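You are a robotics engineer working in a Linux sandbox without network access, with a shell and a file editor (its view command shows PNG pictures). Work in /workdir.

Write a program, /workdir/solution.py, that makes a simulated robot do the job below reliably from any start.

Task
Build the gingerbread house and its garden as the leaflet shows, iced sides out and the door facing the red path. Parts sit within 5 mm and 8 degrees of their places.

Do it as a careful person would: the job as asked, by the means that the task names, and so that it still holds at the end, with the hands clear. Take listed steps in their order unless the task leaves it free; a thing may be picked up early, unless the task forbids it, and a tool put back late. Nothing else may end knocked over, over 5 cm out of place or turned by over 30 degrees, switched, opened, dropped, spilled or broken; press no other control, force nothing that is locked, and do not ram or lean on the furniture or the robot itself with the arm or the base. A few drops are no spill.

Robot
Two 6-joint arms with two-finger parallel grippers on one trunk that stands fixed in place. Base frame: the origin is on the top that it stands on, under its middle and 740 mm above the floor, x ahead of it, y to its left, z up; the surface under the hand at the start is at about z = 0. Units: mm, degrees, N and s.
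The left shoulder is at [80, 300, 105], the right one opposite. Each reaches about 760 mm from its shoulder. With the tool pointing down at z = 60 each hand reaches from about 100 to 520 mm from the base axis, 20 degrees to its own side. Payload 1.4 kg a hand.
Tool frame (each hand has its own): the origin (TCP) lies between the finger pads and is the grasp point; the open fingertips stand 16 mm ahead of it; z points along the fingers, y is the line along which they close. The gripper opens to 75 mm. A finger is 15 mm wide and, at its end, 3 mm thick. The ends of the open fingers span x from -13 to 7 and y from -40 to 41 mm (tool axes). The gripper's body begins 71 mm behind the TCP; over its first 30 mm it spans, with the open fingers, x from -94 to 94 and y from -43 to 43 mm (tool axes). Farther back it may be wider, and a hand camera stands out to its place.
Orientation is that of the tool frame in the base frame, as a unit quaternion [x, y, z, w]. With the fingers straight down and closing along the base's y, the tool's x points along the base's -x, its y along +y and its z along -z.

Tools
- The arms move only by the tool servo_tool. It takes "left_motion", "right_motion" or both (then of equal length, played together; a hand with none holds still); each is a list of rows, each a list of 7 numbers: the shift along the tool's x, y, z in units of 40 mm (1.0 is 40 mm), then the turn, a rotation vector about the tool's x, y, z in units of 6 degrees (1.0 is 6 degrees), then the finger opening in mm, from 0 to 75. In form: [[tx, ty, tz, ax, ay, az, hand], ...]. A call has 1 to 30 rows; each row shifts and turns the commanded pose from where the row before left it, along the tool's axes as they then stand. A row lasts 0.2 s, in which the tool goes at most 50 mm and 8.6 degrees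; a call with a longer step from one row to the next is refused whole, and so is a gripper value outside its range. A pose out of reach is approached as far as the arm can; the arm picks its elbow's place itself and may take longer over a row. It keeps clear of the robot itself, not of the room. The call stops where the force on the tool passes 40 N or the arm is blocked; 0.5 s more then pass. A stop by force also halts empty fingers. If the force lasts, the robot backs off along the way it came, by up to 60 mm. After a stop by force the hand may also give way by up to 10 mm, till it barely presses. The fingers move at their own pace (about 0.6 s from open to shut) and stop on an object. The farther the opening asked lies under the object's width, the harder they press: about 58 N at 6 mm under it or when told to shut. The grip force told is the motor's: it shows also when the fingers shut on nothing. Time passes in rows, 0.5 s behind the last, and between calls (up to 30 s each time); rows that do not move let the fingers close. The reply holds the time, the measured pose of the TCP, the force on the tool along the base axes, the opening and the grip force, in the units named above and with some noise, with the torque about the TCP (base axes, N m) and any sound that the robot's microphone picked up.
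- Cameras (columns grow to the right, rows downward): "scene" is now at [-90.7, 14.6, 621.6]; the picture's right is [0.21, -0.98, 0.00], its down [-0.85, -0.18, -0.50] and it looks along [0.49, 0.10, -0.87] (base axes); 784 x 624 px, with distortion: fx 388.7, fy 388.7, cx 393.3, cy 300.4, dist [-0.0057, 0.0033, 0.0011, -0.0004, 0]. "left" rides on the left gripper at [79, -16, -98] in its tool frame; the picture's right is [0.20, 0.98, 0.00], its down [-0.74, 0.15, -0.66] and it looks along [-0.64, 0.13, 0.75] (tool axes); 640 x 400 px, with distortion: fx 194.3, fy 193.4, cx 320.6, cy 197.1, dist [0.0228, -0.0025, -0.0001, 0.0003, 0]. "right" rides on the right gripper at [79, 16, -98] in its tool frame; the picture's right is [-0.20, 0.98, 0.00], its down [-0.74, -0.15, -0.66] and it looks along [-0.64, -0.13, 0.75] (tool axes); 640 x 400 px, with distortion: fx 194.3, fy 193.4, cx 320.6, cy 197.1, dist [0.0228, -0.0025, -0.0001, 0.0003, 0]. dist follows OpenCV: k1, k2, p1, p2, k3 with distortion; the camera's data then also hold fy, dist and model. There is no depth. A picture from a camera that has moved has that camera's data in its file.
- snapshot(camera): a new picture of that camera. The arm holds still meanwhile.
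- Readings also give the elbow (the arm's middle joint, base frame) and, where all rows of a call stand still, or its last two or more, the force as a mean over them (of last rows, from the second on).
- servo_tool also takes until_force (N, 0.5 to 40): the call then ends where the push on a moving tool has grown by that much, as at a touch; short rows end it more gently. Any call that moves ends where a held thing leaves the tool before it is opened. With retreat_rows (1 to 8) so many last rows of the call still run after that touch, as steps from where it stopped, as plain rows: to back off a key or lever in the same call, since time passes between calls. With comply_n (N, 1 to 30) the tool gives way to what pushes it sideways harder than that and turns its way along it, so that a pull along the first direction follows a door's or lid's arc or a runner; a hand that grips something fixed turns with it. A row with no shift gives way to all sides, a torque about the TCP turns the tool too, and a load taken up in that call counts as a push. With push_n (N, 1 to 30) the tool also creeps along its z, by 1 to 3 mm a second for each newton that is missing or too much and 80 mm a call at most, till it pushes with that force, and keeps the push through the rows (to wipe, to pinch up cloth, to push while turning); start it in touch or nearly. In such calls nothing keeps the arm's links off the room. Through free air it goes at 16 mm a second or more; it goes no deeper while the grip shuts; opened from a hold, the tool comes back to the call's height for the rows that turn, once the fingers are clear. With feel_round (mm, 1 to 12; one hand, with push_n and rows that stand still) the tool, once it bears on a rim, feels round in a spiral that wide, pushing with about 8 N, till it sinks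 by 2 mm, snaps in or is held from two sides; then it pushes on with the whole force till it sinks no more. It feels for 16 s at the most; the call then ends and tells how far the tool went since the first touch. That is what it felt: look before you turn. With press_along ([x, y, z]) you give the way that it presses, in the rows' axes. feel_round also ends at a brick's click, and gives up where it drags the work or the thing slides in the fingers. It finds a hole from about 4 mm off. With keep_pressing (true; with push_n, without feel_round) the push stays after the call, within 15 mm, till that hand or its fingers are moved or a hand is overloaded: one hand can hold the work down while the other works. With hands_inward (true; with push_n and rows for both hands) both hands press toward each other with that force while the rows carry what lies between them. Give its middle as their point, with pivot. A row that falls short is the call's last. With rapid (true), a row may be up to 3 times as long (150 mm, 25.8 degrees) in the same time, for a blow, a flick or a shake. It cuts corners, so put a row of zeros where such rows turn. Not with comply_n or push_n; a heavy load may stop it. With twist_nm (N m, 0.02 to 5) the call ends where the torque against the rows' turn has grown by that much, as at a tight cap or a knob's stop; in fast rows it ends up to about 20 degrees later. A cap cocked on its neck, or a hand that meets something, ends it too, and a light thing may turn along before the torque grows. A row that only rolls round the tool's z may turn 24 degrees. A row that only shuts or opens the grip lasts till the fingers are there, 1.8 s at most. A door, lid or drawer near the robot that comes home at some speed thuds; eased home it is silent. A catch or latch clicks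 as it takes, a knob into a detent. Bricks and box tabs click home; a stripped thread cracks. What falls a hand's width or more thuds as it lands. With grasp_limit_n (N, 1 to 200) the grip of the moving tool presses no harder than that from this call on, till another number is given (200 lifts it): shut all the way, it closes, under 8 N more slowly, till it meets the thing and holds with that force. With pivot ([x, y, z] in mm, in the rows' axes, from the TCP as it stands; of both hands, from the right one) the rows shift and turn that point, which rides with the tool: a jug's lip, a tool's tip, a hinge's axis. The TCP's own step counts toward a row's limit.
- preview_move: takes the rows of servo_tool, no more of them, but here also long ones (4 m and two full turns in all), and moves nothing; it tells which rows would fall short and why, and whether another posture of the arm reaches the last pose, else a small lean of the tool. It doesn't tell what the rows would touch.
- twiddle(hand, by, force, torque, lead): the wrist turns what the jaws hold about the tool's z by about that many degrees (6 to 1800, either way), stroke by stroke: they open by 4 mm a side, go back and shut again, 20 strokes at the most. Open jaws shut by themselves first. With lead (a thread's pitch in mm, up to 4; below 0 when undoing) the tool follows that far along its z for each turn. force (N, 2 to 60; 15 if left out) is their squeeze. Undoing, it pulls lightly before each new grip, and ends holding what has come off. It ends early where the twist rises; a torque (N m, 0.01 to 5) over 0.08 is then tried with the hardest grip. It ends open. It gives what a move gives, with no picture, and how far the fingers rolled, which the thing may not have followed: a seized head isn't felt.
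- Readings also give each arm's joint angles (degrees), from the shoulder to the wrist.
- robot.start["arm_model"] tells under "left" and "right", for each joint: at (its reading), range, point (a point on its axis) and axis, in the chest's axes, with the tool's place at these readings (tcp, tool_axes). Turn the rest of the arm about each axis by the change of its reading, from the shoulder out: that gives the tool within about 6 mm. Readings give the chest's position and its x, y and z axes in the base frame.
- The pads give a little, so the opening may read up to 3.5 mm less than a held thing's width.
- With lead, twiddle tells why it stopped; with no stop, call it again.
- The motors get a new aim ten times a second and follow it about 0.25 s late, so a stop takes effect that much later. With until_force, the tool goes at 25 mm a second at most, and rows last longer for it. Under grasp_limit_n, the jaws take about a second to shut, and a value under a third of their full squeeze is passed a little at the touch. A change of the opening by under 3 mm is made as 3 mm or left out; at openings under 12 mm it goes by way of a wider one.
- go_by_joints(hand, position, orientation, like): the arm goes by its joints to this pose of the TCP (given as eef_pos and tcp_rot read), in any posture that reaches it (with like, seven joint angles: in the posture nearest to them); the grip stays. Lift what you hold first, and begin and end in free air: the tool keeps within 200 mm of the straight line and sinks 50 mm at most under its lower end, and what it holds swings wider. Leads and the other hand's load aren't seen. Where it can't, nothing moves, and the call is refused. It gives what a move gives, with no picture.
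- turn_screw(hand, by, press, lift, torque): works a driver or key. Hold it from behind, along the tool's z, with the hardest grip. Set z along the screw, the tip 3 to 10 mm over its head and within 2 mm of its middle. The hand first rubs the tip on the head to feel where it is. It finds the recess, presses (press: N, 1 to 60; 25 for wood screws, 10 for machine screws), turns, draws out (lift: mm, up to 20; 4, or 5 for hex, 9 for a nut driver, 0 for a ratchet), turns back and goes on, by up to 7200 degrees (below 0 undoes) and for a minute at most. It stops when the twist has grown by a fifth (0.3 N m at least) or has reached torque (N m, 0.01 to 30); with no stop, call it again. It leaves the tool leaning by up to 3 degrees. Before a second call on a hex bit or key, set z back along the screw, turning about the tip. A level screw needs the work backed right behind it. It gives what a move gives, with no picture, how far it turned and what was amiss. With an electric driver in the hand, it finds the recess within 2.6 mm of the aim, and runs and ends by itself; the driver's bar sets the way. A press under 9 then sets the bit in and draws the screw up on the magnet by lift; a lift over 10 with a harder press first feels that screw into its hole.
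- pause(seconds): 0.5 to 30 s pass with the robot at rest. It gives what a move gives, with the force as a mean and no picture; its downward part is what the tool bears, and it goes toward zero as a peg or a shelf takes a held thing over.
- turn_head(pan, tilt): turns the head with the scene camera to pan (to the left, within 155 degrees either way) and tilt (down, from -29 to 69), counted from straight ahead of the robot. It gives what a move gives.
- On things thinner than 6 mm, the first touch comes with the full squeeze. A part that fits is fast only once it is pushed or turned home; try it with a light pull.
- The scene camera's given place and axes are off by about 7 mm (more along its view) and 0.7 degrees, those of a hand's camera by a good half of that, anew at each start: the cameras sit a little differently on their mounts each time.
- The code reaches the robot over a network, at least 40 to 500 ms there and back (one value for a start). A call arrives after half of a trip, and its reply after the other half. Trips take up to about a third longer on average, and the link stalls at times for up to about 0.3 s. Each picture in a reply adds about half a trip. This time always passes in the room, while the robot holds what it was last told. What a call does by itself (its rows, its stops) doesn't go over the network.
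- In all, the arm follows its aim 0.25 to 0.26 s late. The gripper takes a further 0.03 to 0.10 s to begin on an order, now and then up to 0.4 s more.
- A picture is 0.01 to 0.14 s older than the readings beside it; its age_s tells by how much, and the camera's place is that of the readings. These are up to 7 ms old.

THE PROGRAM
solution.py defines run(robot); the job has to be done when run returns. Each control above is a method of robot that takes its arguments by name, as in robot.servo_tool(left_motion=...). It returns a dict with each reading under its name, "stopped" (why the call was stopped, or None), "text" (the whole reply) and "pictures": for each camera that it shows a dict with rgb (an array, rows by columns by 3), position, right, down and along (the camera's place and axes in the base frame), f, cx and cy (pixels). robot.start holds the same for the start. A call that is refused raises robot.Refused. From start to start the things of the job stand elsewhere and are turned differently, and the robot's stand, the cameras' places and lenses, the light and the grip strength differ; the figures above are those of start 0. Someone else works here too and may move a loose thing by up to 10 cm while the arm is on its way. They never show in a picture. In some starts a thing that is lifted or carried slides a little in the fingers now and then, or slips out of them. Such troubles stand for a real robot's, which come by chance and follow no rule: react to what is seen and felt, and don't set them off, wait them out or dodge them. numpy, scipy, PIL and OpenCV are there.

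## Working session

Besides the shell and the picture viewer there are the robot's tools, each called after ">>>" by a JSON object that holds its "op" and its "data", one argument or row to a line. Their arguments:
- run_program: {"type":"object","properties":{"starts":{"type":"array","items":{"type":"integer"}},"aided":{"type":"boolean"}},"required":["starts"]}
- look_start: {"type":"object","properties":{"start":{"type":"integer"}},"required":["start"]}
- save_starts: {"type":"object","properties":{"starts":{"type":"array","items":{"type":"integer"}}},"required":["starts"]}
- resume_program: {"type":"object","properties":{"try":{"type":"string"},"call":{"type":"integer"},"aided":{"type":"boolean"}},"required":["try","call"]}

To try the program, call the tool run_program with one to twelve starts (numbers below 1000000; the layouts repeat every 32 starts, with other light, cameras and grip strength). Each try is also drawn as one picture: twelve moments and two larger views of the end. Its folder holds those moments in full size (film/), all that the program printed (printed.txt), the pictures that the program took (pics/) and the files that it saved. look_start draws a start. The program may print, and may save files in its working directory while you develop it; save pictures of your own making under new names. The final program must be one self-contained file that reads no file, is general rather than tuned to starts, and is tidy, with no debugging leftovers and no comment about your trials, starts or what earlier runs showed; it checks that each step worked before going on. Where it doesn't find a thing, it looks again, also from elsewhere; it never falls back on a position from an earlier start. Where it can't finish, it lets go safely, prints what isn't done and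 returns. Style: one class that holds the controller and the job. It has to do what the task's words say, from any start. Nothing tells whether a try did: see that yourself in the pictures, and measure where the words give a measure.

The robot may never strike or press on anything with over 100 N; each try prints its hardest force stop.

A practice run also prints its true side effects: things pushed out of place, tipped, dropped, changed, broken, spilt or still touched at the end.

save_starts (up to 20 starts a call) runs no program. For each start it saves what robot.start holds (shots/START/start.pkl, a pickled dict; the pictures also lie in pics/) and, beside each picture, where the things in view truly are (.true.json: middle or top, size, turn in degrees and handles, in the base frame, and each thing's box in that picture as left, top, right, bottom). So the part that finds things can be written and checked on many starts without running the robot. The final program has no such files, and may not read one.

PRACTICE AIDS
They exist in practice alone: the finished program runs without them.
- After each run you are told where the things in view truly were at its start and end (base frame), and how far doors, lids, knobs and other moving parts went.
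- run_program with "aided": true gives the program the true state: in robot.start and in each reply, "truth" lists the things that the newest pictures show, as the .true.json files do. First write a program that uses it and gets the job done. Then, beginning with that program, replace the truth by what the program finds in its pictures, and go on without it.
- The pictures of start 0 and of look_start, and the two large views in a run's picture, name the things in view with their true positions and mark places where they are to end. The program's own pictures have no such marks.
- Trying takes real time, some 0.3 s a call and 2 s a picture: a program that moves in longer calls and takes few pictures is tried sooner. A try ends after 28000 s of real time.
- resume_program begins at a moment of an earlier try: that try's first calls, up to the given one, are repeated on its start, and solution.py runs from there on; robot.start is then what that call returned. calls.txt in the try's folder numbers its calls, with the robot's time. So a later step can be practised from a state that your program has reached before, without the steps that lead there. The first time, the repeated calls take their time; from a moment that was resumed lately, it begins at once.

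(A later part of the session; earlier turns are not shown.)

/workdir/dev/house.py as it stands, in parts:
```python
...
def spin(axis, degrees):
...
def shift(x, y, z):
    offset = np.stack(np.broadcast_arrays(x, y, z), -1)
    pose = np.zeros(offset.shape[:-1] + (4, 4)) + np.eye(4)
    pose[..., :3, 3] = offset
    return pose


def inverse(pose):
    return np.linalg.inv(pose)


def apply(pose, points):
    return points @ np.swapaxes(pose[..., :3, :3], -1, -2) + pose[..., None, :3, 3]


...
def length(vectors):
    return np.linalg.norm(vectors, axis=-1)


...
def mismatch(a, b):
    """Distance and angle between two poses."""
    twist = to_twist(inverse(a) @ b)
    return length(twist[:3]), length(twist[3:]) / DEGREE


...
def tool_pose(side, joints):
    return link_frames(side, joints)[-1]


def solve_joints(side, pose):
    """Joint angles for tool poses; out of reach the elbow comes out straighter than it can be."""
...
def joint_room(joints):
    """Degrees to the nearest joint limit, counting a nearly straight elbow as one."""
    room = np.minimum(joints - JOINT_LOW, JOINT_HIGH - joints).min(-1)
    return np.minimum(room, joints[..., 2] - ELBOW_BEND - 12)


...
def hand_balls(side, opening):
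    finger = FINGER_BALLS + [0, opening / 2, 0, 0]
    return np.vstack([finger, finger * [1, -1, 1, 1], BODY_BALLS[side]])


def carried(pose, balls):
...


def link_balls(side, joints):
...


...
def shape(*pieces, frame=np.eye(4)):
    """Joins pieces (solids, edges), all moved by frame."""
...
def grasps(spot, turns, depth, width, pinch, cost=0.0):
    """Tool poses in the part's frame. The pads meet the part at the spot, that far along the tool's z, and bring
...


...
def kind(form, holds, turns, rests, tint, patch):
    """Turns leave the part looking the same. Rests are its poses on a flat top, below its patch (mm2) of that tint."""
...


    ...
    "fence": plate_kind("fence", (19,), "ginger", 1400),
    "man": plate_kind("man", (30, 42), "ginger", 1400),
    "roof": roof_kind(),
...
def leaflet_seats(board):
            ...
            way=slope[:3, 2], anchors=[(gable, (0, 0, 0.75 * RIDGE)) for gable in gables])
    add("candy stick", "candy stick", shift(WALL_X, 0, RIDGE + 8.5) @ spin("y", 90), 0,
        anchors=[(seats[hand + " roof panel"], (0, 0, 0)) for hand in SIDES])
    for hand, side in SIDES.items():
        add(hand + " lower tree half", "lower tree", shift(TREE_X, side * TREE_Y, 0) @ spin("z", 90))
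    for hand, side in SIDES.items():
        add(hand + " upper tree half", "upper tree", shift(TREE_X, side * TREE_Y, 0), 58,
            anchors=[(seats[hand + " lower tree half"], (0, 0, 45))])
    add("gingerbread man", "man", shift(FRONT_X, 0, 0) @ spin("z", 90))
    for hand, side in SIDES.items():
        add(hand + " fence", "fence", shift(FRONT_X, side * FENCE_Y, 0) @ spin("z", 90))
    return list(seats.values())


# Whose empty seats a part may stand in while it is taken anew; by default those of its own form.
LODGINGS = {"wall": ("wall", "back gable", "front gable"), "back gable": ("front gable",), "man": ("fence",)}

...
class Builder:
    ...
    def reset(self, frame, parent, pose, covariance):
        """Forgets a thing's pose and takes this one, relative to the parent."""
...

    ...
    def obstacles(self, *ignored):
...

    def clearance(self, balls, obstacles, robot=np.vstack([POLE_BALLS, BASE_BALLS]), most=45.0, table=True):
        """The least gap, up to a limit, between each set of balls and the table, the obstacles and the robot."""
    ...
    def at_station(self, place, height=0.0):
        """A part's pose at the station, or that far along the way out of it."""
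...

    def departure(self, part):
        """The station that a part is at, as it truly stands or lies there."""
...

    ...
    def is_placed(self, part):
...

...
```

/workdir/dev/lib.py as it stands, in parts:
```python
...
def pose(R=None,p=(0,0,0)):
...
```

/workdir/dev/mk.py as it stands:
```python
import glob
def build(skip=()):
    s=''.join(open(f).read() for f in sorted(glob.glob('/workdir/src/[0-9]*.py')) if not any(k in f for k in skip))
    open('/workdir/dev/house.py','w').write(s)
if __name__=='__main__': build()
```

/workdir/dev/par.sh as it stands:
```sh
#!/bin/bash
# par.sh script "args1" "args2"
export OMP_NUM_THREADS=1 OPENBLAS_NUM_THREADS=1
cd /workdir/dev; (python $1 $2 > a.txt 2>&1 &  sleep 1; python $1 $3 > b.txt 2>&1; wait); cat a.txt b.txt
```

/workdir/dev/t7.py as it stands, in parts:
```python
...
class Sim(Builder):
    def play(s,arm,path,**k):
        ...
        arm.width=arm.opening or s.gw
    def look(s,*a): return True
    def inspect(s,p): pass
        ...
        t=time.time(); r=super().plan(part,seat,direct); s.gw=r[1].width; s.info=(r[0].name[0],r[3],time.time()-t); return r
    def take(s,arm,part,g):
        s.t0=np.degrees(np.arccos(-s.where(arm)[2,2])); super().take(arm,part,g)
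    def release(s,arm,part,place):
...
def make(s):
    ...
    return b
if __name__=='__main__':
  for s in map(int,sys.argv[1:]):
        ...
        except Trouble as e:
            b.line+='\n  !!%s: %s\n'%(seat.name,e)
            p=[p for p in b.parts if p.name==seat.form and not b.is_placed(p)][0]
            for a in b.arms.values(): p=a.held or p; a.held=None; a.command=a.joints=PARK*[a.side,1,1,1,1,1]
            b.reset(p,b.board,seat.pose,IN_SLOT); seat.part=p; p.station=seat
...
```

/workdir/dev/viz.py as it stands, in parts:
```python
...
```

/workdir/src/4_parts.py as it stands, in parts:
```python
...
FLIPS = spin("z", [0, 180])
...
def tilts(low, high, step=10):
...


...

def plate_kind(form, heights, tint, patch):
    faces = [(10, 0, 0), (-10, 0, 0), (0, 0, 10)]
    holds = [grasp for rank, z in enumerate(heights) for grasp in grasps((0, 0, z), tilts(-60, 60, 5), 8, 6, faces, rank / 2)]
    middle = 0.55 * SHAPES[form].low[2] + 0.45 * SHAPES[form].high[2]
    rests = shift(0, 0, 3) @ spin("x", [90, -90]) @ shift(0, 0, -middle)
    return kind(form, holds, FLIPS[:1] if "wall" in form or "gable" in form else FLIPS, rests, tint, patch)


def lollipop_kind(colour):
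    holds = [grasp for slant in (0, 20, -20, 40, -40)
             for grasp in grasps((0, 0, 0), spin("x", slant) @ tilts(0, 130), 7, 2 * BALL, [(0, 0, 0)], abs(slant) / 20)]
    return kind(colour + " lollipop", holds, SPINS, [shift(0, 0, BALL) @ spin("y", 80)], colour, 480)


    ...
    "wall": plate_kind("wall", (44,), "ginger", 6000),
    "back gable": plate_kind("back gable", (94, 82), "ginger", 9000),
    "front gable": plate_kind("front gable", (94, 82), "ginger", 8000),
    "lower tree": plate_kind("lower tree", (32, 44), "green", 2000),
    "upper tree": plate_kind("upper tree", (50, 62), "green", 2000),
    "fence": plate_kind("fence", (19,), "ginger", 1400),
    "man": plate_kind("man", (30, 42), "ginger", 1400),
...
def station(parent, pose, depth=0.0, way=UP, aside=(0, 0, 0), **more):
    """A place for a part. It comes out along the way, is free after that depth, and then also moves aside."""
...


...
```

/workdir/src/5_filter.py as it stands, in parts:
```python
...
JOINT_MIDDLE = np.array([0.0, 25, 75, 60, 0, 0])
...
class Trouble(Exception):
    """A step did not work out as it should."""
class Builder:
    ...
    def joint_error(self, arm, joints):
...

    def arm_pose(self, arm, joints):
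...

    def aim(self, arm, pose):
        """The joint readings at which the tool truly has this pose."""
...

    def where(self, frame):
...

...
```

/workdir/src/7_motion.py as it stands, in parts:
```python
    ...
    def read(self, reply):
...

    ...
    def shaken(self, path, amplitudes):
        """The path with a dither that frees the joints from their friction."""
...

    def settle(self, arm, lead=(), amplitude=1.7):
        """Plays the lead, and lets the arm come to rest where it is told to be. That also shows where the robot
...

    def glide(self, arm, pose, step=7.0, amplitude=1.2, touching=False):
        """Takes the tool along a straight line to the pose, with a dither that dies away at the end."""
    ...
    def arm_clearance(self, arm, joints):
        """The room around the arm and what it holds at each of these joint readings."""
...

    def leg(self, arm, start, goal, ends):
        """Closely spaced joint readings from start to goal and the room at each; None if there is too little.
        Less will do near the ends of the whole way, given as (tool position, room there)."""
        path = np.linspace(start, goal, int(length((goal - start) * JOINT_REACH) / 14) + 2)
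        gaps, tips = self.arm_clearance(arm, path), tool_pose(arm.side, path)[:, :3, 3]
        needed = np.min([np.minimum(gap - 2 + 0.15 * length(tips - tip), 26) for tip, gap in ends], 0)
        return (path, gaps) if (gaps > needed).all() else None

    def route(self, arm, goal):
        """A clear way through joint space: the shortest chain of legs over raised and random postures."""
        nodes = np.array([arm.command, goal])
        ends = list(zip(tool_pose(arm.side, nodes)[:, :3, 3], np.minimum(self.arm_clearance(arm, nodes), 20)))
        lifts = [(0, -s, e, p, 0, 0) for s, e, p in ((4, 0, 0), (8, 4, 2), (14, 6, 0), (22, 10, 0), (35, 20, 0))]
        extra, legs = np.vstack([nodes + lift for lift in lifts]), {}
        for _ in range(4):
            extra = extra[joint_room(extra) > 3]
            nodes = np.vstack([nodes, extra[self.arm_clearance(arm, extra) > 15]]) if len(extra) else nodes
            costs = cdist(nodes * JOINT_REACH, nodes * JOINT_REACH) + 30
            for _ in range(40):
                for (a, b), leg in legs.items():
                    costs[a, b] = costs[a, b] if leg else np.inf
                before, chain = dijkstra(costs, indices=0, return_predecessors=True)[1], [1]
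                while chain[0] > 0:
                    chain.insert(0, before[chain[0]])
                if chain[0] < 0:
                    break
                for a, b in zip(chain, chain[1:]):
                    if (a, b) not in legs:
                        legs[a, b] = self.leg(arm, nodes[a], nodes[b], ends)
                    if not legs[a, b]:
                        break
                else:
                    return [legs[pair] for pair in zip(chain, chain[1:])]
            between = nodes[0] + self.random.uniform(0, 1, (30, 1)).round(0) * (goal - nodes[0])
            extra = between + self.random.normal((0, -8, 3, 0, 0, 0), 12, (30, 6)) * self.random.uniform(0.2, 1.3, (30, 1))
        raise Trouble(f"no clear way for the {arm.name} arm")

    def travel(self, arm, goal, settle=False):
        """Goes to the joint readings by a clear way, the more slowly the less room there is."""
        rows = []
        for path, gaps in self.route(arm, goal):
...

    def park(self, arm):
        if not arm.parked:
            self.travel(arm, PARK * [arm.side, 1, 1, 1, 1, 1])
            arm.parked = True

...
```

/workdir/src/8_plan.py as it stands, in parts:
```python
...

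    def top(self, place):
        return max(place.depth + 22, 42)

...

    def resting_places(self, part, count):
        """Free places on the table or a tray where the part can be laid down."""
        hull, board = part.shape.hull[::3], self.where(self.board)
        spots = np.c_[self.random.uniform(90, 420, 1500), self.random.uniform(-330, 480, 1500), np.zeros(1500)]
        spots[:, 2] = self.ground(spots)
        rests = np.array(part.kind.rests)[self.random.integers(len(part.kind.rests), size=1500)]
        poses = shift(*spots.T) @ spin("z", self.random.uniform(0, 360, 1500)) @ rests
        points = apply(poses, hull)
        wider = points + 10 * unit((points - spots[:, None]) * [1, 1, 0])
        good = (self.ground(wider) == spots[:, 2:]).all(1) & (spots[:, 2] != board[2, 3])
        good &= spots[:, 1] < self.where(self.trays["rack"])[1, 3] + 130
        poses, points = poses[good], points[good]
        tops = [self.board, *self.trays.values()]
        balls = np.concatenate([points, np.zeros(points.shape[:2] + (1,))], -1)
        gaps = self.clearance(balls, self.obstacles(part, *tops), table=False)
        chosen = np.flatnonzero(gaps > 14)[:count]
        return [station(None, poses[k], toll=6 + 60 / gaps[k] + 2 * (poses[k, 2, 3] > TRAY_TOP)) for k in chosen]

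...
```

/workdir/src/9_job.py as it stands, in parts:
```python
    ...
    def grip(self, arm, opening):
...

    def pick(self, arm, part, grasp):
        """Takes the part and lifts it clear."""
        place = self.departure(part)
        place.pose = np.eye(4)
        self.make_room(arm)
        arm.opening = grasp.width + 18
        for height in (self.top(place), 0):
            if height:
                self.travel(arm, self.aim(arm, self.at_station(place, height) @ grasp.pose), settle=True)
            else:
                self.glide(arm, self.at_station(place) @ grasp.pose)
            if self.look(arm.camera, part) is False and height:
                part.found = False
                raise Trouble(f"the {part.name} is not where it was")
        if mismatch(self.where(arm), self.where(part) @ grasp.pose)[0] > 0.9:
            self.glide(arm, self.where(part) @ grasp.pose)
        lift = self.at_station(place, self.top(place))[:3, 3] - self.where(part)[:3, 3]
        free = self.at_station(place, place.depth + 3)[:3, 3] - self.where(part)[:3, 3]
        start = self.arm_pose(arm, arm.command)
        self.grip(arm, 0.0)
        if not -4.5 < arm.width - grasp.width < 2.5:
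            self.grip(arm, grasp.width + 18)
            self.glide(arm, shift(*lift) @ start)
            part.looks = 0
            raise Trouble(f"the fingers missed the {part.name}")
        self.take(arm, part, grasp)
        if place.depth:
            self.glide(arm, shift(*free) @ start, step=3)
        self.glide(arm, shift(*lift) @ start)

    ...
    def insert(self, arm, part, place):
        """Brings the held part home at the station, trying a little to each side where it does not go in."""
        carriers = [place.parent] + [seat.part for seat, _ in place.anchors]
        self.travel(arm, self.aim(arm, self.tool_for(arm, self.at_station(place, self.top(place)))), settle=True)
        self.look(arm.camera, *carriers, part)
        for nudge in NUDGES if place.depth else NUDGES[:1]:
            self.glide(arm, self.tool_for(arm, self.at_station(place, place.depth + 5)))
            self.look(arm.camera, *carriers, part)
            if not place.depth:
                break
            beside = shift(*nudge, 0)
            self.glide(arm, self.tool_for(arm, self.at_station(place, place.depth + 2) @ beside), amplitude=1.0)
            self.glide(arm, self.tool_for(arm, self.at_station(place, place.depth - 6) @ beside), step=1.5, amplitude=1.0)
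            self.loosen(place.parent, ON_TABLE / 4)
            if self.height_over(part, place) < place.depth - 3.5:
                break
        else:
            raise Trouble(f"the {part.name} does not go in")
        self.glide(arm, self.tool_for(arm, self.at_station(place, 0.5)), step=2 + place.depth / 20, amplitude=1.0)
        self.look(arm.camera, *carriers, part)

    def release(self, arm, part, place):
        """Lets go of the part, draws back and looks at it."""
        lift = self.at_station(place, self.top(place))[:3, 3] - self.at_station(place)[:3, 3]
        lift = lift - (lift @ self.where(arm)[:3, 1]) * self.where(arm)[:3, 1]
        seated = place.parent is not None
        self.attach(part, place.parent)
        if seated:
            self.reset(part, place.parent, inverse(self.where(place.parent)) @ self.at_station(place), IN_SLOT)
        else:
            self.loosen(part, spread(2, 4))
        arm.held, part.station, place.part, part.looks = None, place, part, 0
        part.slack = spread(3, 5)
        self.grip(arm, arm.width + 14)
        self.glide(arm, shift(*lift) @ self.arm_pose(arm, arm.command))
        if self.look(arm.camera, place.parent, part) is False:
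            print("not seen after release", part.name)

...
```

```bash
cd /workdir/dev; cat > t8.py <<'E'
from t7 import *
def put(b,n):
    for seat in b.seats[:n]:
        p=[p for p in b.parts if p.name==seat.form and not b.is_placed(p)][0]; b.reset(p,b.board,seat.pose,IN_SLOT); seat.part=p; p.station=seat
    for p in b.parts:
        if p.parent is None: p.found=False
def show(b,arm,part,place,sel=slice(None)):
    for g in part.kind.grasps[sel]:
        T=np.array([b.at_station(place,h)@g.pose for h in np.linspace(0,b.top(place),3)]); q=solve_joints(arm.side,T)
        if joint_room(q).max()<0: continue
        hand=hand_balls(arm.side,g.width+18); gaps=[(b.clearance(carried(T,hand),[o],table=False).min(),k) for k,o in enumerate(b.obstacles(part))]
        d,k=min(gaps); nm=[n for n,f in SHAPES.items() if f is b.obstacles(part)[k][0]]
        print(g.pose[:3,3].round(),g.pose[:3,2].round(2),g.pose[1,1].round(),q[2].round(),joint_room(q).round(),'%.1f'%d,nm)
if __name__=='__main__':
    b=make(0); put(b,2); p=b.parts[1]; show(b,b.arms['left'],p,b.seats[2],slice(0,50))
    print(); show(b,b.arms['left'],p,b.departure(p),slice(0,50))
E
python t8.py
```

```text
[ -2.   0. 102.] [ 0.17  0.   -0.98] 1.0 [ -17.   38.   44.  101.   -9. -109.] [  1.  -5. -13.] 45.0 ['leaflet']
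[ -2.   0. 102.] [ 0.09  0.   -1.  ] 1.0 [ -15.   35.   49.   97.   -5. -107.] [ 5. -1. -9.] 45.0 ['leaflet']
[  0.  -0. 102.] [ 0.09  0.   -1.  ] -1.0 [-26.  51.  22. 109.  -4.  62.] [  0.  -7. -21.] 45.0 ['leaflet']
[ -1.   0. 102.] [ 0.  0. -1.] 1.0 [ -13.   33.   54.   94.   -0. -105.] [ 8.  2. -6.] 45.0 ['leaflet']
[  1.  -0. 102.] [-0.  0. -1.] -1.0 [-24.  45.  32. 102.   0.  64.] [  3.  -3. -14.] 45.0 ['leaflet']
[ -0.   0. 102.] [-0.09  0.   -1.  ] 1.0 [ -11.   31.   58.   90.    5. -103.] [11.  5. -2.] 45.0 ['leaflet']
[  2.  -0. 102.] [-0.09  0.   -1.  ] -1.0 [-22.  41.  39.  98.   5.  66.] [  6.  -0. -10.] 45.0 ['leaflet']
[  0.   0. 102.] [-0.17  0.   -0.98] 1.0 [  -9.   29.   62.   87.   10. -101.] [13.  8.  1.] 45.0 ['leaflet']
[  2.  -0. 102.] [-0.17  0.   -0.98] -1.0 [-20.  38.  44.  94.   9.  67.] [ 9.  3. -6.] 45.0 ['leaflet']
[  1.   0. 102.] [-0.26  0.   -0.97] 1.0 [ -7.  28.  65.  85.  15. -99.] [15. 10.  3.] 45.0 ['leaflet']
[  3.  -0. 101.] [-0.26  0.   -0.97] -1.0 [-18.  35.  49.  91.  14.  69.] [11.  6. -3.] 45.0 ['leaflet']
[  2.   0. 102.] [-0.34  0.   -0.94] 1.0 [ -5.  27.  68.  82.  20. -97.] [18. 12.  6.] 44.1 ['wall']
[  4.  -0. 101.] [-0.34  0.   -0.94] -1.0 [-16.  33.  53.  88.  19.  71.] [14.  8.  0.] 45.0 ['leaflet']
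[  2.   0. 102.] [-0.42  0.   -0.91] 1.0 [ -3.  26.  71.  80.  25. -96.] [20. 14.  8.] 41.1 ['wall']
[  4.  -0. 101.] [-0.42  0.   -0.91] -1.0 [-14.  31.  57.  85.  24.  72.] [16. 10.  3.] 45.0 ['leaflet']
[  3.   0. 101.] [-0.5   0.   -0.87] 1.0 [ -1.  26.  74.  78.  30. -94.] [22. 16. 10.] 38.2 ['wall']
[  5.  -0. 100.] [-0.5   0.   -0.87] -1.0 [-12.  29.  60.  83.  29.  74.] [18. 12.  5.] 45.0 ['leaflet']
[  4.   0. 101.] [-0.57  0.   -0.82] 1.0 [  0.  26.  77.  76.  35. -92.] [23. 18. 12.] 34.8 ['wall']
[  5.  -0. 100.] [-0.57  0.   -0.82] -1.0 [-10.  27.  64.  81.  34.  75.] [20. 14.  7.] 45.0 ['leaflet']
[  4.   0. 101.] [-0.64  0.   -0.77] 1.0 [  2.  26.  79.  74.  40. -90.] [25. 20. 14.] 30.4 ['wall']
[ 6. -0. 99.] [-0.64  0.   -0.77] -1.0 [-8. 26. 67. 79. 39. 77.] [21. 16.  9.] 45.0 ['leaflet']
[  5.   0. 100.] [-0.71  0.   -0.71] 1.0 [  3.  27.  81.  73.  45. -89.] [26. 21. 15.] 25.2 ['wall']
[ 6. -0. 99.] [-0.71  0.   -0.71] -1.0 [-6. 26. 70. 77. 44. 79.] [23. 18. 11.] 45.0 ['leaflet']
[  5.   0. 100.] [-0.77  0.   -0.64] 1.0 [  4.  28.  83.  71.  50. -87.] [27. 22. 17.] 20.0 ['wall']
[ 7. -0. 98.] [-0.77  0.   -0.64] -1.0 [-4. 25. 72. 75. 50. 81.] [24. 19. 13.] 45.0 ['leaflet']
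[ 6.  0. 99.] [-0.82  0.   -0.57] 1.0 [  5.  29.  85.  70.  55. -85.] [28. 23. 18.] 14.8 ['wall']
[ 7. -0. 98.] [-0.82  0.   -0.57] -1.0 [-2. 25. 75. 74. 55. 83.] [25. 20. 14.] 45.0 ['leaflet']
[ 6.  0. 99.] [-0.87  0.   -0.5 ] 1.0 [  6.  30.  86.  70.  60. -83.] [28. 24. 18.] 9.6 ['wall']
[ 7. -0. 97.] [-0.87  0.   -0.5 ] -1.0 [-1. 25. 77. 74. 60. 85.] [26. 21. 14.] 45.0 ['leaflet']

[-7.  0. 97.] [ 0.87  0.   -0.5 ] 1.0 [ 47. -10. 123.  15.  37.  26.] [44. 48. 51.] 37.5 ['front gable']
[-7.  0. 98.] [ 0.82  0.   -0.57] 1.0 [ 45.  -7. 118.  23.  34.  28.] [49. 53. 54.] 39.1 ['front gable']
[-7.  0. 98.] [ 0.77  0.   -0.64] 1.0 [ 44.  -5. 112.  31.  30.  29.] [55. 58. 57.] 39.3 ['front gable']
[-6.  0. 99.] [ 0.71  0.   -0.71] 1.0 [ 42.  -2. 106.  37.  27.  30.] [60. 55. 51.] 39.5 ['front gable']
[-6.  0. 99.] [ 0.64  0.   -0.77] 1.0 [ 41.   2. 101.  44.  23.  31.] [54. 49. 44.] 39.1 ['front gable']
[ -5.   0. 100.] [ 0.57  0.   -0.82] 1.0 [39.  5. 95. 50. 20. 31.] [47. 42. 38.] 38.7 ['front gable']
[ -5.   0. 100.] [ 0.5   0.   -0.87] 1.0 [38.  9. 89. 57. 17. 31.] [41. 36. 31.] 38.5 ['front gable']
[ -4.   0. 101.] [ 0.42  0.   -0.91] 1.0 [36. 13. 83. 63. 13. 31.] [35. 30. 25.] 38.0 ['front gable']
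[ -4.   0. 101.] [ 0.34  0.   -0.94] 1.0 [35. 18. 76. 69. 10. 31.] [29. 24. 19.] 37.7 ['front gable']
[ -3.   0. 101.] [ 0.26  0.   -0.97] 1.0 [34. 22. 69. 76.  8. 30.] [22. 17. 12.] 37.6 ['front gable']
[ -2.   0. 102.] [ 0.17  0.   -0.98] 1.0 [33. 27. 61. 82.  5. 29.] [16. 11.  6.] 37.3 ['front gable']
[ -2.   0. 102.] [ 0.09  0.   -1.  ] 1.0 [32. 33. 53. 90.  2. 29.] [10.  4. -2.] 37.2 ['front gable']
[ -1.   0. 102.] [ 0.  0. -1.] 1.0 [31. 40. 42. 98.  0. 28.] [  3.  -3. -10.] 37.0 ['front gable']
```

```bash
cd /workdir; python - <<'E'
def sub(p,a,b,cnt=1):
    s=open(p).read(); assert a in s,(p,a); open(p,'w').write(s.replace(a,b) if cnt==0 else s.replace(a,b,cnt))
def between(p,a,b,new):
    s=open(p).read(); i=s.index(a); j=s.index(b,i); open(p,'w').write(s[:i]+new+s[j:])
p='src/4_parts.py'
between(p,'def plate_kind','def lollipop_kind','''def plate_kind(form, heights, tint, patch, edgewise=()):
    """Is taken by its faces at these heights, or by its edges at some (height, width)."""
    faces, edges = [(10, 0, 0), (-10, 0, 0), (0, 0, 10)], [(0, 0, -6), (0, 0, 6)]
    holds = [grasp for rank, z in enumerate(heights) for grasp in
             grasps((0, 0, z), tilts(-60, 60, 5), 10.5 if form == "upper tree" else 8, 6, faces, rank / 2)]
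    holds += [grasp for z, width in edgewise
              for grasp in grasps((0, 0, z), spin("z", 90) @ tilts(-60, 60, 5), 9, width, edges, 3)]
    middle = 0.55 * SHAPES[form].low[2] + 0.45 * SHAPES[form].high[2]
    rests = shift(0, 0, 3) @ spin("x", [90, -90]) @ shift(0, 0, -middle)
    return kind(form, holds, FLIPS[:1] if "wall" in form or "gable" in form else FLIPS, rests, tint, patch)


''')
sub(p,'(94, 82)','(90, 76, 62)',0); sub(p,'(50, 62)','(69,)'); sub(p,'(19,), "ginger", 1400)','(19,), "ginger", 1400, [(17, 48)])')
sub(p,'''    return kind(colour + " lollipop"''','''    holds += grasps((0, 0, -32), tilts(50, 130), 13, 5, [(0, 0, -5), (0, 0, 5)], 4)
    return kind(colour + " lollipop"''')
p='src/8_plan.py'
between(p,'    def top(self','    def resting_places','''    def withdrawn(self, arm, part, place, tools):
        """Where the open hand comes from and goes to, for these tool poses on the part at the station: with the
        fingertips clear of the part, and tilted between its jaws as far as the joints need it."""
        pose = self.at_station(place)
        way = self.where(place.parent)[:3, :3] @ place.way
        rise = (apply(pose, part.shape.hull) @ way).max() - tools[..., :3, 3] @ way + 28
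        options = np.array([shift(*np.multiply.outer(way, rise)) @ tools @ spin("y", tilt) for tilt in (0, 12, -12, 25, -25)])
        rooms = np.minimum(self.room(arm, options), 9)
        return np.take_along_axis(options, rooms.argmax(0)[None, ..., None, None], 0)[0]

    def room(self, arm, tools):
        return joint_room(solve_joints(arm.side, tools) - self.joint_error(arm, JOINT_MIDDLE))

    def grasp_costs(self, arm, part, place, holds, spare=SPARE_OPENING):
        """How awkward each grasp (columns) is with the part in each of its turns (rows) at the station."""
        holds_at = part.kind.turns[:, None] @ np.array([grasp.pose for grasp in holds])
        tools = self.at_station(place) @ holds_at
        usable = (tools[..., 2, 2] < -0.3) & (np.abs(tools[..., 2, 1]) < (0.8 if place.depth else 0.35))
        usable[usable] = self.room(arm, tools[usable]) > LEAST_ROOM
        tools, widths = tools[usable], np.broadcast_to([grasp.width for grasp in holds], usable.shape)[usable]
        stages = np.array([tools, self.at_station(place, place.depth + HOVER) @ holds_at[usable],
                           self.withdrawn(arm, part, place, tools)])
        room = self.room(arm, stages).min(0)
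        gaps = np.where(room > LEAST_ROOM, 8.0, 0)
        obstacles = self.obstacles(part) + [(part.shape, self.at_station(place))]
        for width, stage in itertools.product(np.unique(widths), stages):
            hand = hand_balls(arm.side, min(width + spare, 75))
            hand[:, 3] += 0.04 * length(hand[:, :3] - 16 * UP)
            chosen = (gaps > 0.5) & (widths == width)
            if chosen.any():
                wrist = link_balls(arm.side, solve_joints(arm.side, stage[chosen]))[:, 7:]
                balls = np.concatenate([carried(stage[chosen], hand), wrist], 1)
                gaps[chosen] = np.minimum(gaps[chosen], self.clearance(balls, obstacles, most=8.0))
        reach = length(tools[:, :2, 3] - [60, 300 * arm.side])
        awkward = 10 / np.maximum(gaps, 0.1) + 14 / np.maximum(room - 1, 0.1) + (reach / 520) ** 4 + 2 * (1 + tools[:, 2, 2])
        costs = np.full(usable.shape, np.inf)
        costs[usable] = np.where(gaps > 0.5, awkward, np.inf)
        return costs + [grasp.cost for grasp in holds]

''')
sub('src/5_filter.py','PARK =','SPARE_OPENING, HOVER, LEAST_ROOM = 18.0, 20.0, 3.0\nPARK =')
p='src/7_motion.py'
between(p,'    def leg(self','    def park(','''    def leg(self, arm, start, goal, ends):
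        """Closely spaced joint readings from start to goal, the room at each, and a cost that grows with tightness.
        Less room will do near the ends of the whole way, given as (tool position, room there)."""
        distance = length((goal - start) * JOINT_REACH)
        path = np.linspace(start, goal, int(distance / 14) + 2)
        gaps, tips = self.arm_clearance(arm, path), tool_pose(arm.side, path)[:, :3, 3]
        needed = np.min([np.minimum(min(0.6 * gap, gap - 2) + 0.04 * length(tips - tip), 14) for tip, gap in ends], 0)
        tightness = np.mean((np.maximum(30 - gaps, 0) / 8) ** 2)
        return Record(path=path, gaps=gaps, cost=30 + distance * (1 + tightness) if (gaps > needed).all() else np.inf)

    def raised(self, arm, joints):
        """Postures with the tool higher up."""
        pose = tool_pose(arm.side, joints)
        lifted = solve_joints(arm.side, shift(0, 0, np.array([25, 55, 90, 140])) @ pose)
        backed = solve_joints(arm.side, pose @ shift(0, 0, np.array([-35, -80])))
        leaned = joints + [(0, -s, e, p, 0, 0) for s, e, p in ((5, 1, 0), (10, 4, 2), (17, 7, 0), (28, 14, 0))]
        return np.vstack([lifted, backed, leaned])

    def route(self, arm, goal):
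        """A clear way through joint space: the cheapest chain of legs over raised and random postures."""
        nodes = np.array([arm.command, goal])
        ends = list(zip(tool_pose(arm.side, nodes)[:, :3, 3], self.arm_clearance(arm, nodes)))
        extra, legs = np.vstack([self.raised(arm, joints) for joints in nodes]), {}
        for _ in range(5):
            extra = extra[joint_room(extra) > 2]
            if len(extra):
                nodes = np.vstack([nodes, extra[self.arm_clearance(arm, extra) > min(ends[0][1], ends[1][1], 14) - 1]])
            guesses = cdist(nodes * JOINT_REACH, nodes * JOINT_REACH) + 30
            for trial in range(70):
                costs = guesses * (1 + 0.15 * trial)
                for pair, leg in legs.items():
                    costs[pair] = leg.cost
                before, chain = dijkstra(costs, indices=0, return_predecessors=True)[1], [1]
                while chain[0] > 0:
                    chain.insert(0, before[chain[0]])
                if chain[0] < 0:
                    break
                untried = [pair for pair in zip(chain, chain[1:]) if pair not in legs]
                if not untried:
                    return [legs[pair] for pair in zip(chain, chain[1:])]
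                for pair in untried:
                    legs[pair] = self.leg(arm, *nodes[list(pair)], ends)
            extra = nodes[self.random.integers(len(nodes), size=30)]
            extra = extra + self.random.normal((0, -6, 2, 0, 0, 0), 10, (30, 6)) * self.random.uniform(0.2, 1.3, (30, 1))
        raise Trouble(f"no clear way for the {arm.name} arm")

    def travel(self, arm, goal, settle=False):
        """Goes to the joint readings by a clear way; where there is little room, slowly and with dither."""
        rows = []
        for leg in self.route(arm, goal):
            poses = tool_pose(arm.side, leg.path)
            steps = inverse(poses[:-1]) @ poses[1:]
            sweeps = Rotation.from_matrix(steps[:, :3, :3]).magnitude() / DEGREE
            gaps = np.minimum(leg.gaps[1:], leg.gaps[:-1])
            times = np.maximum(length(steps[:, :3, 3]) / np.clip(gaps, 8, 42), sweeps / np.clip(gaps / 4, 2.5, 7.5))
            clock = np.r_[0, np.cumsum(times + 1e-6)]
            ticks = np.linspace(0, clock[-1], int(clock[-1]) + 2)[1:]
            rows += list(np.transpose([np.interp(ticks, clock, column) for column in np.c_[leg.path, leg.gaps].T]))
        rows = np.array(rows)
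        path = np.vstack([self.shaken(rows[:-1, :6], 1.1 * (rows[:-1, 6] < 13)), goal])
        if settle:
            self.settle(arm, path)
        else:
            self.play(arm, path)

''')
p='src/9_job.py'
between(p,'        arm.opening = grasp.width + 18\n','    def take(','''        arm.opening = min(grasp.width + SPARE_OPENING, 75)
        self.travel(arm, self.aim(arm, self.withdrawn(arm, part, place, self.where(part) @ grasp.pose)), settle=True)
        if self.look(arm.camera, part) is False:
            part.found = False
            raise Trouble(f"the {part.name} is not where it was")
        self.glide(arm, self.where(part) @ grasp.pose)
        self.look(arm.camera, part)
        if mismatch(self.where(arm), self.where(part) @ grasp.pose)[0] > 0.9:
            self.glide(arm, self.where(part) @ grasp.pose)
        start = self.arm_pose(arm, arm.command)
        back = self.withdrawn(arm, part, place, start)
        free, high = (self.at_station(place, place.depth + h) @ inverse(self.where(part)) @ start for h in (3, HOVER))
        self.grip(arm, 0.0)
        if not -4.5 < arm.width - grasp.width < 2.5:
            self.grip(arm, min(grasp.width + SPARE_OPENING, 75))
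            self.glide(arm, back)
            part.looks = 0
            raise Trouble(f"the fingers missed the {part.name}")
        self.take(arm, part, grasp)
        if place.aside.any():
            self.glide(arm, free, step=4)
        self.glide(arm, high, step=4)

''')
sub(p,'self.top(place)))), settle=True)','place.depth + HOVER))), settle=True)')
between(p,'        lift = self.at_station(place, self.top(place))[:3, 3] - self.at_station(place)','        seated =','        back = self.withdrawn(arm, part, place, self.arm_pose(arm, arm.command))\n')
sub(p,'shift(*lift) @ self.arm_pose(arm, arm.command))','back)')
sub(p,'arm.width + 14','min(arm.width + 14, 75)')
sub('dev/t7.py','np.arccos(-s.where(arm)[2,2])','np.arccos(-s.where(arm)[2,2]*.99999)',0)
E
dev/par.sh t7.py "0 3" "2 5"
```

```text
0 roof:l28(9>0)~T wall:l20(15>15)~back ga wall:l6(0>0) wall:l4(20>20) 
  !!back gable: no way to take the back gable to its place

  !!front gable: no way to take the front gable to its place
orangel:r26(6>0)~T orangel:l10(20>60) redloll:r26(17>0)~T redloll:l8(30>50) greengu:r12(20>20) purpleg:l11(10>10) yellowg:l8(3>0) roof:l10(34>17) roof:r10(0>45) candyst:l7(20>20) lowertr:l6(30>30) lowertr:r5(25>25) uppertr:l12(60>60) uppertr:r8(35>35) man:r11(55>55) 
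  !!left fence: no way to take the fence to its place

  !!right fence: no way to take the fence to its place
 
  rows 2664 calls 216 time 21 plan 10
3 roof:l25(1>0)~T yellowg:l19(16>10)~T wall:l20(15>15)~back ga wall:l5(0>0) wall:l4(20>20) 
  !!back gable: no way to take the back gable to its place

  !!front gable: no way to take the front gable to its place
orangel:l34(3>10)~T orangel:l8(30>50) 
  !!red lollipop: no way to take the red lollipop to its place
greengu:r12(20>20) purpleg:r10(10>10) yellowg:l8(0>0) roof:l9(1>45) roof:r9(0>45) candyst:l7(20>20) lowertr:l6(30>30) lowertr:r5(25>25) uppertr:l12(60>60) uppertr:r8(35>35) man:r11(55>55) 
  !!left fence: no way to take the fence to its place

  !!right fence: no way to take the fence to its place
 
  rows 2429 calls 201 time 31 plan 15
2 wall:l19(20>20)~front g wall:r5(15>15) wall:r5(35>35) 
  !!back gable: no way to take the back gable to its place

  !!front gable: no way to take the front gable to its place
orangel:l12(20>60) redloll:r33(18>0)~T redloll:r8(30>50) greengu:r8(0>0) purpleg:r8(0>0) yellowg:r8(3>0) roof:l9(10>45) 
  !!right roof panel: no clear way for the right arm
candyst:r6(15>15) lowertr:r6(0>0) lowertr:r4(20>20) uppertr:r7(20>20) uppertr:r7(20>20) man:r10(55>55) 
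  !!left fence: no way to take the fence to its place

  !!right fence: no way to take the fence to its place
 
  rows 2259 calls 185 time 31 plan 6
5 roof:r25(0>0)~T wall:r20(30>30)~front g wall:r5(5>5) wall:r4(25>25) 
  !!back gable: no way to take the back gable to its place

  !!front gable: no way to take the front gable to its place
orangel:r30(0>0)~T orangel:l11(20>60) redloll:l11(30>50) greengu:r8(0>0) purpleg:r8(0>0) yellowg:r11(10>10) roof:l10(0>45) roof:r10(30>17) candyst:r6(15>15) lowertr:r7(5>5) lowertr:r5(20>20) uppertr:r7(20>20) uppertr:r8(35>35) 
  !!gingerbread man: no clear way for the right arm

  !!left fence: no way to take the fence to its place

  !!right fence: no way to take the fence to its place
 
  rows 2445 calls 193 time 31 plan 7
```

```bash
cd /workdir; cat > dev/ed.py <<'E'
import os; os.chdir('/workdir')
def sub(p,a,b,cnt=1):
    s=open(p).read(); assert a in s,(p,a); open(p,'w').write(s.replace(a,b) if cnt==0 else s.replace(a,b,cnt))
def between(p,a,b,new):
    s=open(p).read(); i=s.index(a); j=s.index(b,i) if b else len(s); open(p,'w').write(s[:i]+new+s[j:])
G,SH,V,PA,F,FI,M,PL,J=['src/%s.py'%n for n in '1_geometry 2_shapes 3_vision 4_parts 5_filter 6_find 7_motion 8_plan 9_job'.split()]
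E
cd dev; python - <<'E'
from ed import *
sub(PL,'''        obstacles = self.obstacles(part) + [(part.shape, self.at_station(place))]
        for width, stage in itertools.product(np.unique(widths), stages):
''','''        itself = [(part.shape, self.at_station(place))]
        for width, (stage, also) in itertools.product(np.unique(widths), zip(stages, (itself, [], []))):
''')
sub(PL,'self.clearance(balls, obstacles, most=8.0)','self.clearance(balls, self.obstacles(part) + also, most=8.0)')
E
cat > t8.py <<'E'
from t7 import *
def put(b,n):
    for seat in b.seats[:n]:
        p=[p for p in b.parts if p.name==seat.form and not b.is_placed(p)][0]; b.reset(p,b.board,seat.pose,IN_SLOT); seat.part=p; p.station=seat
    for p in b.parts:
        if p.parent is None: p.found=False
def show(b,arm,part,place,sel=slice(None),turn=np.eye(4),least=-9):
    for g in part.kind.grasps[sel]:
        T=np.array([b.at_station(place,h)@turn@g.pose for h in (0,place.depth+20)]); q=solve_joints(arm.side,T)
        if joint_room(q).min()<0: continue
        hand=hand_balls(arm.side,g.width+18);  hand[:, 3] += 0.04 * length(hand[:, :3] - 16 * UP); O=b.obstacles(part)+[(part.shape,b.at_station(place))]
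        gaps=np.array([b.clearance(carried(T[:1] if o is O[-1] else T,hand)[:,:,None],[o]).min(0) for o in O]); k,j=np.unravel_index(gaps.argmin(),gaps.shape)
        nm=[n for n,f in SHAPES.items() if f is O[k][0]]
        if gaps.min()>least: print(g.width,g.pose[:3,2].round(2),T[0,:3,2].round(2),q[0].round(),joint_room(q).round(),'%.1f'%gaps.min(),nm,hand[j].round())
if __name__=='__main__':
    b=make(0); put(b,17); p=[p for p in b.parts if p.name=='fence'][0]; show(b,b.arms['right'],p,b.seats[18])
    print(); show(b,b.arms['right'],p,b.departure(p),slice(50,100))
E
python t8.py
```

```text
6 [ 0.64  0.   -0.77] [-0.02  0.64 -0.77] [ 58.  20. 106.  19. -21. -27.] [67. 62.] -8.6 ['upper tree'] [  4. -36. -78.  11.]
6 [ 0.57  0.   -0.82] [-0.02  0.57 -0.82] [ 59.  23. 100.  27. -18. -28.] [61. 54.] -6.1 ['upper tree'] [  4. -36. -78.  11.]
6 [ 0.5   0.   -0.87] [-0.02  0.5  -0.87] [ 60.  26.  93.  35. -15. -28.] [53. 47.] -0.9 ['upper tree'] [  4. -36. -78.  11.]
6 [ 0.42  0.   -0.91] [-0.01  0.42 -0.91] [ 61.  29.  87.  42. -12. -28.] [46. 39.] -0.9 ['roof'] [-87. -29. -65.  12.]
6 [ 0.34  0.   -0.94] [-0.01  0.34 -0.94] [ 63.  33.  79.  50. -10. -28.] [38. 32.] -4.5 ['candy stick'] [-87. -36. -78.  12.]
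6 [ 0.26  0.   -0.97] [-0.01  0.26 -0.97] [ 63.  38.  71.  57.  -7. -28.] [31. 24.] -7.7 ['roof'] [-76. -36. -78.  12.]
6 [ 0.17  0.   -0.98] [-0.01  0.17 -0.98] [ 64.  43.  62.  66.  -5. -27.] [22. 15.] -8.5 ['roof'] [-76. -36. -78.  12.]
6 [ 0.09  0.   -1.  ] [-0.    0.09 -1.  ] [ 65.  49.  52.  74.  -2. -27.] [14.  5.] -8.2 ['roof'] [-76. -36. -78.  12.]
48 [ 0.    0.17 -0.98] [-0.17 -0.01 -0.98] [  65.   44.   62.   79.   -9. -117.] [1. 1.] -6.6 ['man'] [ -5. -36.  -6.   5.]
48 [ 0.    0.09 -1.  ] [-0.09 -0.   -1.  ] [  67.   41.   67.   74.   -5. -115.] [3. 3.] -6.4 ['man'] [ -1. -36.  -6.   5.]
48 [ 0.  0. -1.] [-0. -0. -1.] [  69.   38.   72.   70.   -0. -113.] [5. 5.] -6.6 ['man'] [ -1. -36.  -6.   5.]
48 [-0.   -0.09 -1.  ] [ 0.09  0.   -1.  ] [  71.   37.   76.   66.    5. -111.] [7. 7.] -6.6 ['man'] [ -1. -36.  -6.   5.]
48 [-0.   -0.17 -0.98] [ 0.17  0.01 -0.98] [  72.   35.   79.   62.    9. -110.] [8. 8.] -6.0 ['man'] [  4. -36.  -6.   5.]
48 [-0.   -0.26 -0.97] [ 0.26  0.01 -0.97] [  74.   34.   83.   59.   14. -108.] [10. 10.] -6.6 ['man'] [  4. -36.  -6.   5.]
48 [-0.   -0.34 -0.94] [ 0.34  0.01 -0.94] [  76.   33.   86.   55.   19. -107.] [11. 11.] -6.6 ['man'] [  4. -36.  -6.   5.]
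48 [-0.   -0.42 -0.91] [ 0.42  0.01 -0.91] [  78.   33.   89.   52.   24. -106.] [12. 12.] -6.0 ['man'] [  4. -36.   1.   4.]
48 [-0.   -0.5  -0.87] [ 0.5   0.02 -0.87] [  79.   33.   91.   49.   29. -105.] [13. 13.] -6.4 ['man'] [  4. -36.   1.   4.]
48 [-0.   -0.5  -0.87] [ 0.5   0.02 -0.87] [70. 34. 80. 54. 28. 65.] [34. 27.] -8.7 ['roof'] [-76.  45. -58.  17.]
48 [-0.   -0.57 -0.82] [ 0.57  0.02 -0.82] [  81.   33.   93.   46.   34. -104.] [14. 14.] -6.4 ['man'] [  4. -36.   1.   4.]
48 [-0.   -0.57 -0.82] [ 0.57  0.02 -0.82] [71. 33. 83. 51. 33. 65.] [37. 31.] -6.1 ['man'] [-8. 36.  1.  4.]
48 [-0.   -0.64 -0.77] [ 0.64  0.02 -0.77] [  82.   34.   95.   43.   39. -103.] [15. 15.] -6.0 ['man'] [  4. -36.   1.   4.]
48 [-0.   -0.64 -0.77] [ 0.64  0.02 -0.77] [73. 32. 86. 47. 38. 66.] [41. 34.] -7.0 ['man'] [-8. 36.  1.  4.]
48 [-0.   -0.71 -0.71] [ 0.71  0.02 -0.71] [  83.   35.   97.   39.   44. -102.] [16. 16.] -5.2 ['man'] [  4. -36.   1.   4.]
48 [-0.   -0.71 -0.71] [ 0.71  0.02 -0.71] [75. 31. 89. 44. 43. 67.] [44. 38.] -6.6 ['man'] [-8. 36.  1.  4.]
48 [-0.   -0.77 -0.64] [ 0.77  0.03 -0.64] [  84.   36.   99.   36.   49. -102.] [16. 16.] -4.4 ['man'] [  4. -36.   1.   4.]
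48 [-0.   -0.77 -0.64] [ 0.77  0.03 -0.64] [77. 30. 92. 40. 48. 67.] [40. 40.] -6.0 ['man'] [-12.  36.   1.   4.]
48 [-0.   -0.82 -0.57] [ 0.82  0.03 -0.57] [  85.   38.  100.   33.   54. -101.] [17. 17.] -4.9 ['leaflet'] [-87. -29. -65.  12.]
48 [-0.   -0.82 -0.57] [ 0.82  0.03 -0.57] [78. 30. 95. 36. 53. 67.] [35. 35.] -6.0 ['man'] [-12.  36.   1.   4.]
48 [-0.   -0.87 -0.5 ] [ 0.87  0.03 -0.5 ] [80. 30. 98. 32. 58. 67.] [30. 30.] -7.4 ['leaflet'] [  86.   22. -107.   25.]

48 [ 0.    0.77 -0.64] [ 0.    0.77 -0.64] [ 26.  15. 116.  21. -43. -52.] [45. 45.] -0.1 ['tray'] [  86.   22. -107.   25.]
48 [ 0.    0.71 -0.71] [ 0.    0.71 -0.71] [ 28.  16. 113.  26. -38. -52.] [50. 50.] 5.7 ['tray'] [ 5. 34. 15.  3.]
48 [ 0.    0.71 -0.71] [ 0.    0.71 -0.71] [ 19.  19. 123.  20. -42. 116.] [2. 2.] -5.4 ['tray'] [-76.  45. -58.  17.]
48 [ 0.    0.64 -0.77] [ 0.    0.64 -0.77] [ 30.  17. 109.  31. -34. -53.] [54. 50.] 5.7 ['tray'] [ 5. 34. 15.  3.]
48 [ 0.    0.64 -0.77] [ 0.    0.64 -0.77] [ 20.  19. 120.  25. -37. 116.] [2. 2.] 2.1 ['tray'] [-66.  44. -46.  15.]
48 [ 0.    0.57 -0.82] [ 0.    0.57 -0.82] [ 32.  18. 105.  36. -29. -52.] [52. 45.] 5.9 ['tray'] [ 5. 34. 15.  3.]
48 [ 0.    0.57 -0.82] [ 0.    0.57 -0.82] [ 22.  18. 118.  30. -32. 116.] [2. 2.] 6.0 ['fence'] [-45.  41. -33.  11.]
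48 [ 0.    0.5  -0.87] [ 0.    0.5  -0.87] [ 34.  20. 101.  41. -24. -52.] [47. 41.] 6.1 ['tray'] [ 5. 34. 15.  3.]
48 [ 0.    0.5  -0.87] [ 0.    0.5  -0.87] [ 24.  18. 115.  34. -27. 117.] [1. 1.] 7.1 ['fence'] [-45.  41. -33.  11.]
48 [ 0.    0.42 -0.91] [ 0.    0.42 -0.91] [ 36.  23.  97.  45. -20. -51.] [43. 36.] 6.3 ['tray'] [ 5. 34. 15.  3.]
48 [ 0.    0.42 -0.91] [ 0.    0.42 -0.91] [ 26.  18. 111.  39. -22. 118.] [0. 0.] 7.3 ['fence'] [ 0. 36.  1.  4.]
48 [ 0.    0.34 -0.94] [ 0.    0.34 -0.94] [ 38.  25.  92.  50. -16. -50.] [38. 31.] 6.7 ['tray'] [ 5. 34. 15.  3.]
48 [ 0.    0.26 -0.97] [ 0.    0.26 -0.97] [ 40.  28.  88.  55. -11. -49.] [33. 27.] 7.1 ['tray'] [ 5. 34. 15.  3.]
48 [ 0.    0.17 -0.98] [ 0.    0.17 -0.98] [ 41.  31.  83.  60.  -7. -48.] [28. 22.] 7.3 ['fence'] [-4. 36.  1.  4.]
48 [ 0.    0.09 -1.  ] [ 0.    0.09 -1.  ] [ 43.  35.  77.  64.  -4. -47.] [24. 17.] 7.3 ['fence'] [-4. 36.  1.  4.]
48 [ 0.  0. -1.] [ 0.  0. -1.] [ 44.  39.  72.  70.  -0. -45.] [18. 12.] 7.3 ['fence'] [-4. 36.  1.  4.]
48 [-0.   -0.09 -1.  ] [-0.   -0.09 -1.  ] [ 46.  43.  66.  75.   3. -44.] [13.  6.] 3.6 ['upper tree'] [-76.  45. -58.  17.]
48 [-0.   -0.17 -0.98] [-0.   -0.17 -0.98] [ 47.  47.  59.  81.   7. -42.] [7. 0.] -0.9 ['upper tree'] [-76.  45. -58.  17.]
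```

```bash
cd /workdir/dev; python - <<'E'
from ed import *
sub(PA,'''    add("gingerbread man", "man", shift(FRONT_X, 0, 0) @ spin("z", 90))
''','')
sub(PA,'''    return list(seats.values())''','''    add("gingerbread man", "man", shift(FRONT_X, 0, 0) @ spin("z", 90))
    return list(seats.values())''')
sub(PA,', "man": ("fence",)}','}')
sub(PA,'(30, 42), "ginger", 1400)','(30, 42), "ginger", 1400, [(44.5, 18.4), (28, 40)])')
sub('dev/t7.py',"b.line+='\\n  !!%s: %s\\n'%(seat.name,e)","b.line+='\\n  !!%s: %s %s\\n'%(seat.name,e,getattr(b,'dbg',''))")
sub('dev/t7.py',"    def look(","    def route(s,arm,goal):\n        s.dbg=(arm.command.round(),goal.round(),s.arm_clearance(arm,np.array([arm.command,goal])),arm.held and arm.held.name); r=super().route(arm,goal); s.dbg=''; return r\n    def look(")
E
./par.sh t7.py "0 3 1" "2 5 4"
```

```text
0 roof:l28(9>0)~T wall:l19(25>25)~back ga wall:l6(0>0) wall:l4(20>20) backgab:l13(5>5) frontga:l5(30>30) orangel:r26(6>0)~T orangel:l10(20>60) redloll:r17(11>61) greengu:r12(20>20) purpleg:l11(10>10) yellowg:l8(3>0) roof:l10(34>17) roof:r10(0>45) candyst:l7(20>20) lowertr:l6(30>30) lowertr:r5(25>25) uppertr:l12(60>60) uppertr:r8(35>35) fence:r35(0>0)~right f fence:l12(40>40) fence:r12(40>40) man:r11(55>55)  
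  rows 3265 calls 262 time 24 plan 11
3 roof:l25(1>0)~T yellowg:l19(16>10)~T wall:l19(25>25)~back ga wall:l5(0>0) wall:l4(20>20) backgab:l11(5>5) frontga:l5(30>30) orangel:l34(3>10)~T orangel:l8(30>50) 
  !!red lollipop: no way to take the red lollipop to its place 
greengu:r12(20>20) purpleg:r10(10>10) yellowg:l8(0>0) roof:l9(1>45) roof:r9(0>45) candyst:l7(20>20) lowertr:l6(30>30) lowertr:r5(25>25) uppertr:l12(60>60) uppertr:r8(35>35) fence:r34(0>0)~right f fence:l12(40>40) fence:r12(35>35) man:r11(55>55)  
  rows 3174 calls 258 time 34 plan 15
1 roof:l25(2>0)~T wall:l18(20>20)~back ga wall:l5(5>5) wall:l4(20>20) backgab:l9(10>10) frontga:l5(30>30) 
  !!orange lollipop: no way to take the orange lollipop to its place 
redloll:r39(15>10)~T redloll:l9(30>50) greengu:r10(10>10) purpleg:r10(0>0) yellowg:r10(3>0) roof:l11(15>33) roof:r9(0>45) candyst:l6(15>15) lowertr:l6(30>30) lowertr:r5(25>25) uppertr:r27(35>35)~right u uppertr:l8(15>15) uppertr:r9(35>35) fence:r34(5>5)~right f fence:l12(40>40) fence:r12(30>30) man:r11(55>55)  
  rows 3237 calls 262 time 26 plan 7
2 wall:l18(25>25)~front g wall:r4(20>20) wall:r5(35>35) backgab:l24(35>35)~front g backgab:r9(5>5) frontga:l5(35>35) orangel:l12(20>60) redloll:r33(18>0)~T redloll:r8(30>50) greengu:r8(0>0) purpleg:r8(0>0) yellowg:r8(3>0) roof:l9(10>45) 
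  !!right roof panel: no clear way for the right arm (array([ 87.,  28.,  87.,  64.,  10., -93.]), array([  3.,   4., 102.,  68., -45., -52.]), array([20.  , 19.35]), 'roof')
candyst:r6(15>15) lowertr:r6(0>0) lowertr:r4(20>20) uppertr:r7(20>20) uppertr:r7(20>20) fence:r11(25>25) fence:r11(35>35) man:r10(55>55)  
  rows 3025 calls 243 time 40 plan 7
5 roof:r25(0>0)~T wall:r19(30>30)~front g wall:r5(5>5) wall:r4(25>25) backgab:r9(50>50) frontga:l7(55>55) 
  !!orange lollipop: no clear way for the right arm (array([-77.,  12., 112.,  57.,   0.,  -8.]), array([ 91.,  -7., 131.,  56.,   0., -74.]), array([19.99, 20.08]), 'orange lollipop')
redloll:l11(30>50) greengu:r8(0>0) purpleg:r8(0>0) yellowg:r11(10>10) roof:l10(0>45) roof:r10(30>17) candyst:r6(15>15) lowertr:r7(5>5) lowertr:r5(20>20) uppertr:r7(20>20) uppertr:r8(35>35) 
  !!left fence: no way to take the fence to its place 

  !!right fence: no way to take the fence to its place 
man:r11(55>55)  
  rows 2613 calls 208 time 37 plan 3
4 wall:l18(30>30)~front g wall:r4(20>20) wall:r5(35>35) backgab:l23(40>40)~front g backgab:r9(5>5) frontga:l5(40>40) orangel:l34(2>0)~T orangel:l8(30>50) redloll:r34(0>0)~T redloll:r8(30>50) greengu:r8(0>0) purpleg:r8(0>0) yellowg:l47(0>0)~T yellowg:l27(40>50)~T yellowg:r8(0>0) roof:l9(0>45) roof:r9(15>31) candyst:r6(20>20) lowertr:r7(5>5) lowertr:r5(20>20) uppertr:r7(20>20) uppertr:r7(20>20) fence:r22(25>25) fence:r12(40>40) man:r10(55>55)  
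  rows 3485 calls 279 time 49 plan 31
```

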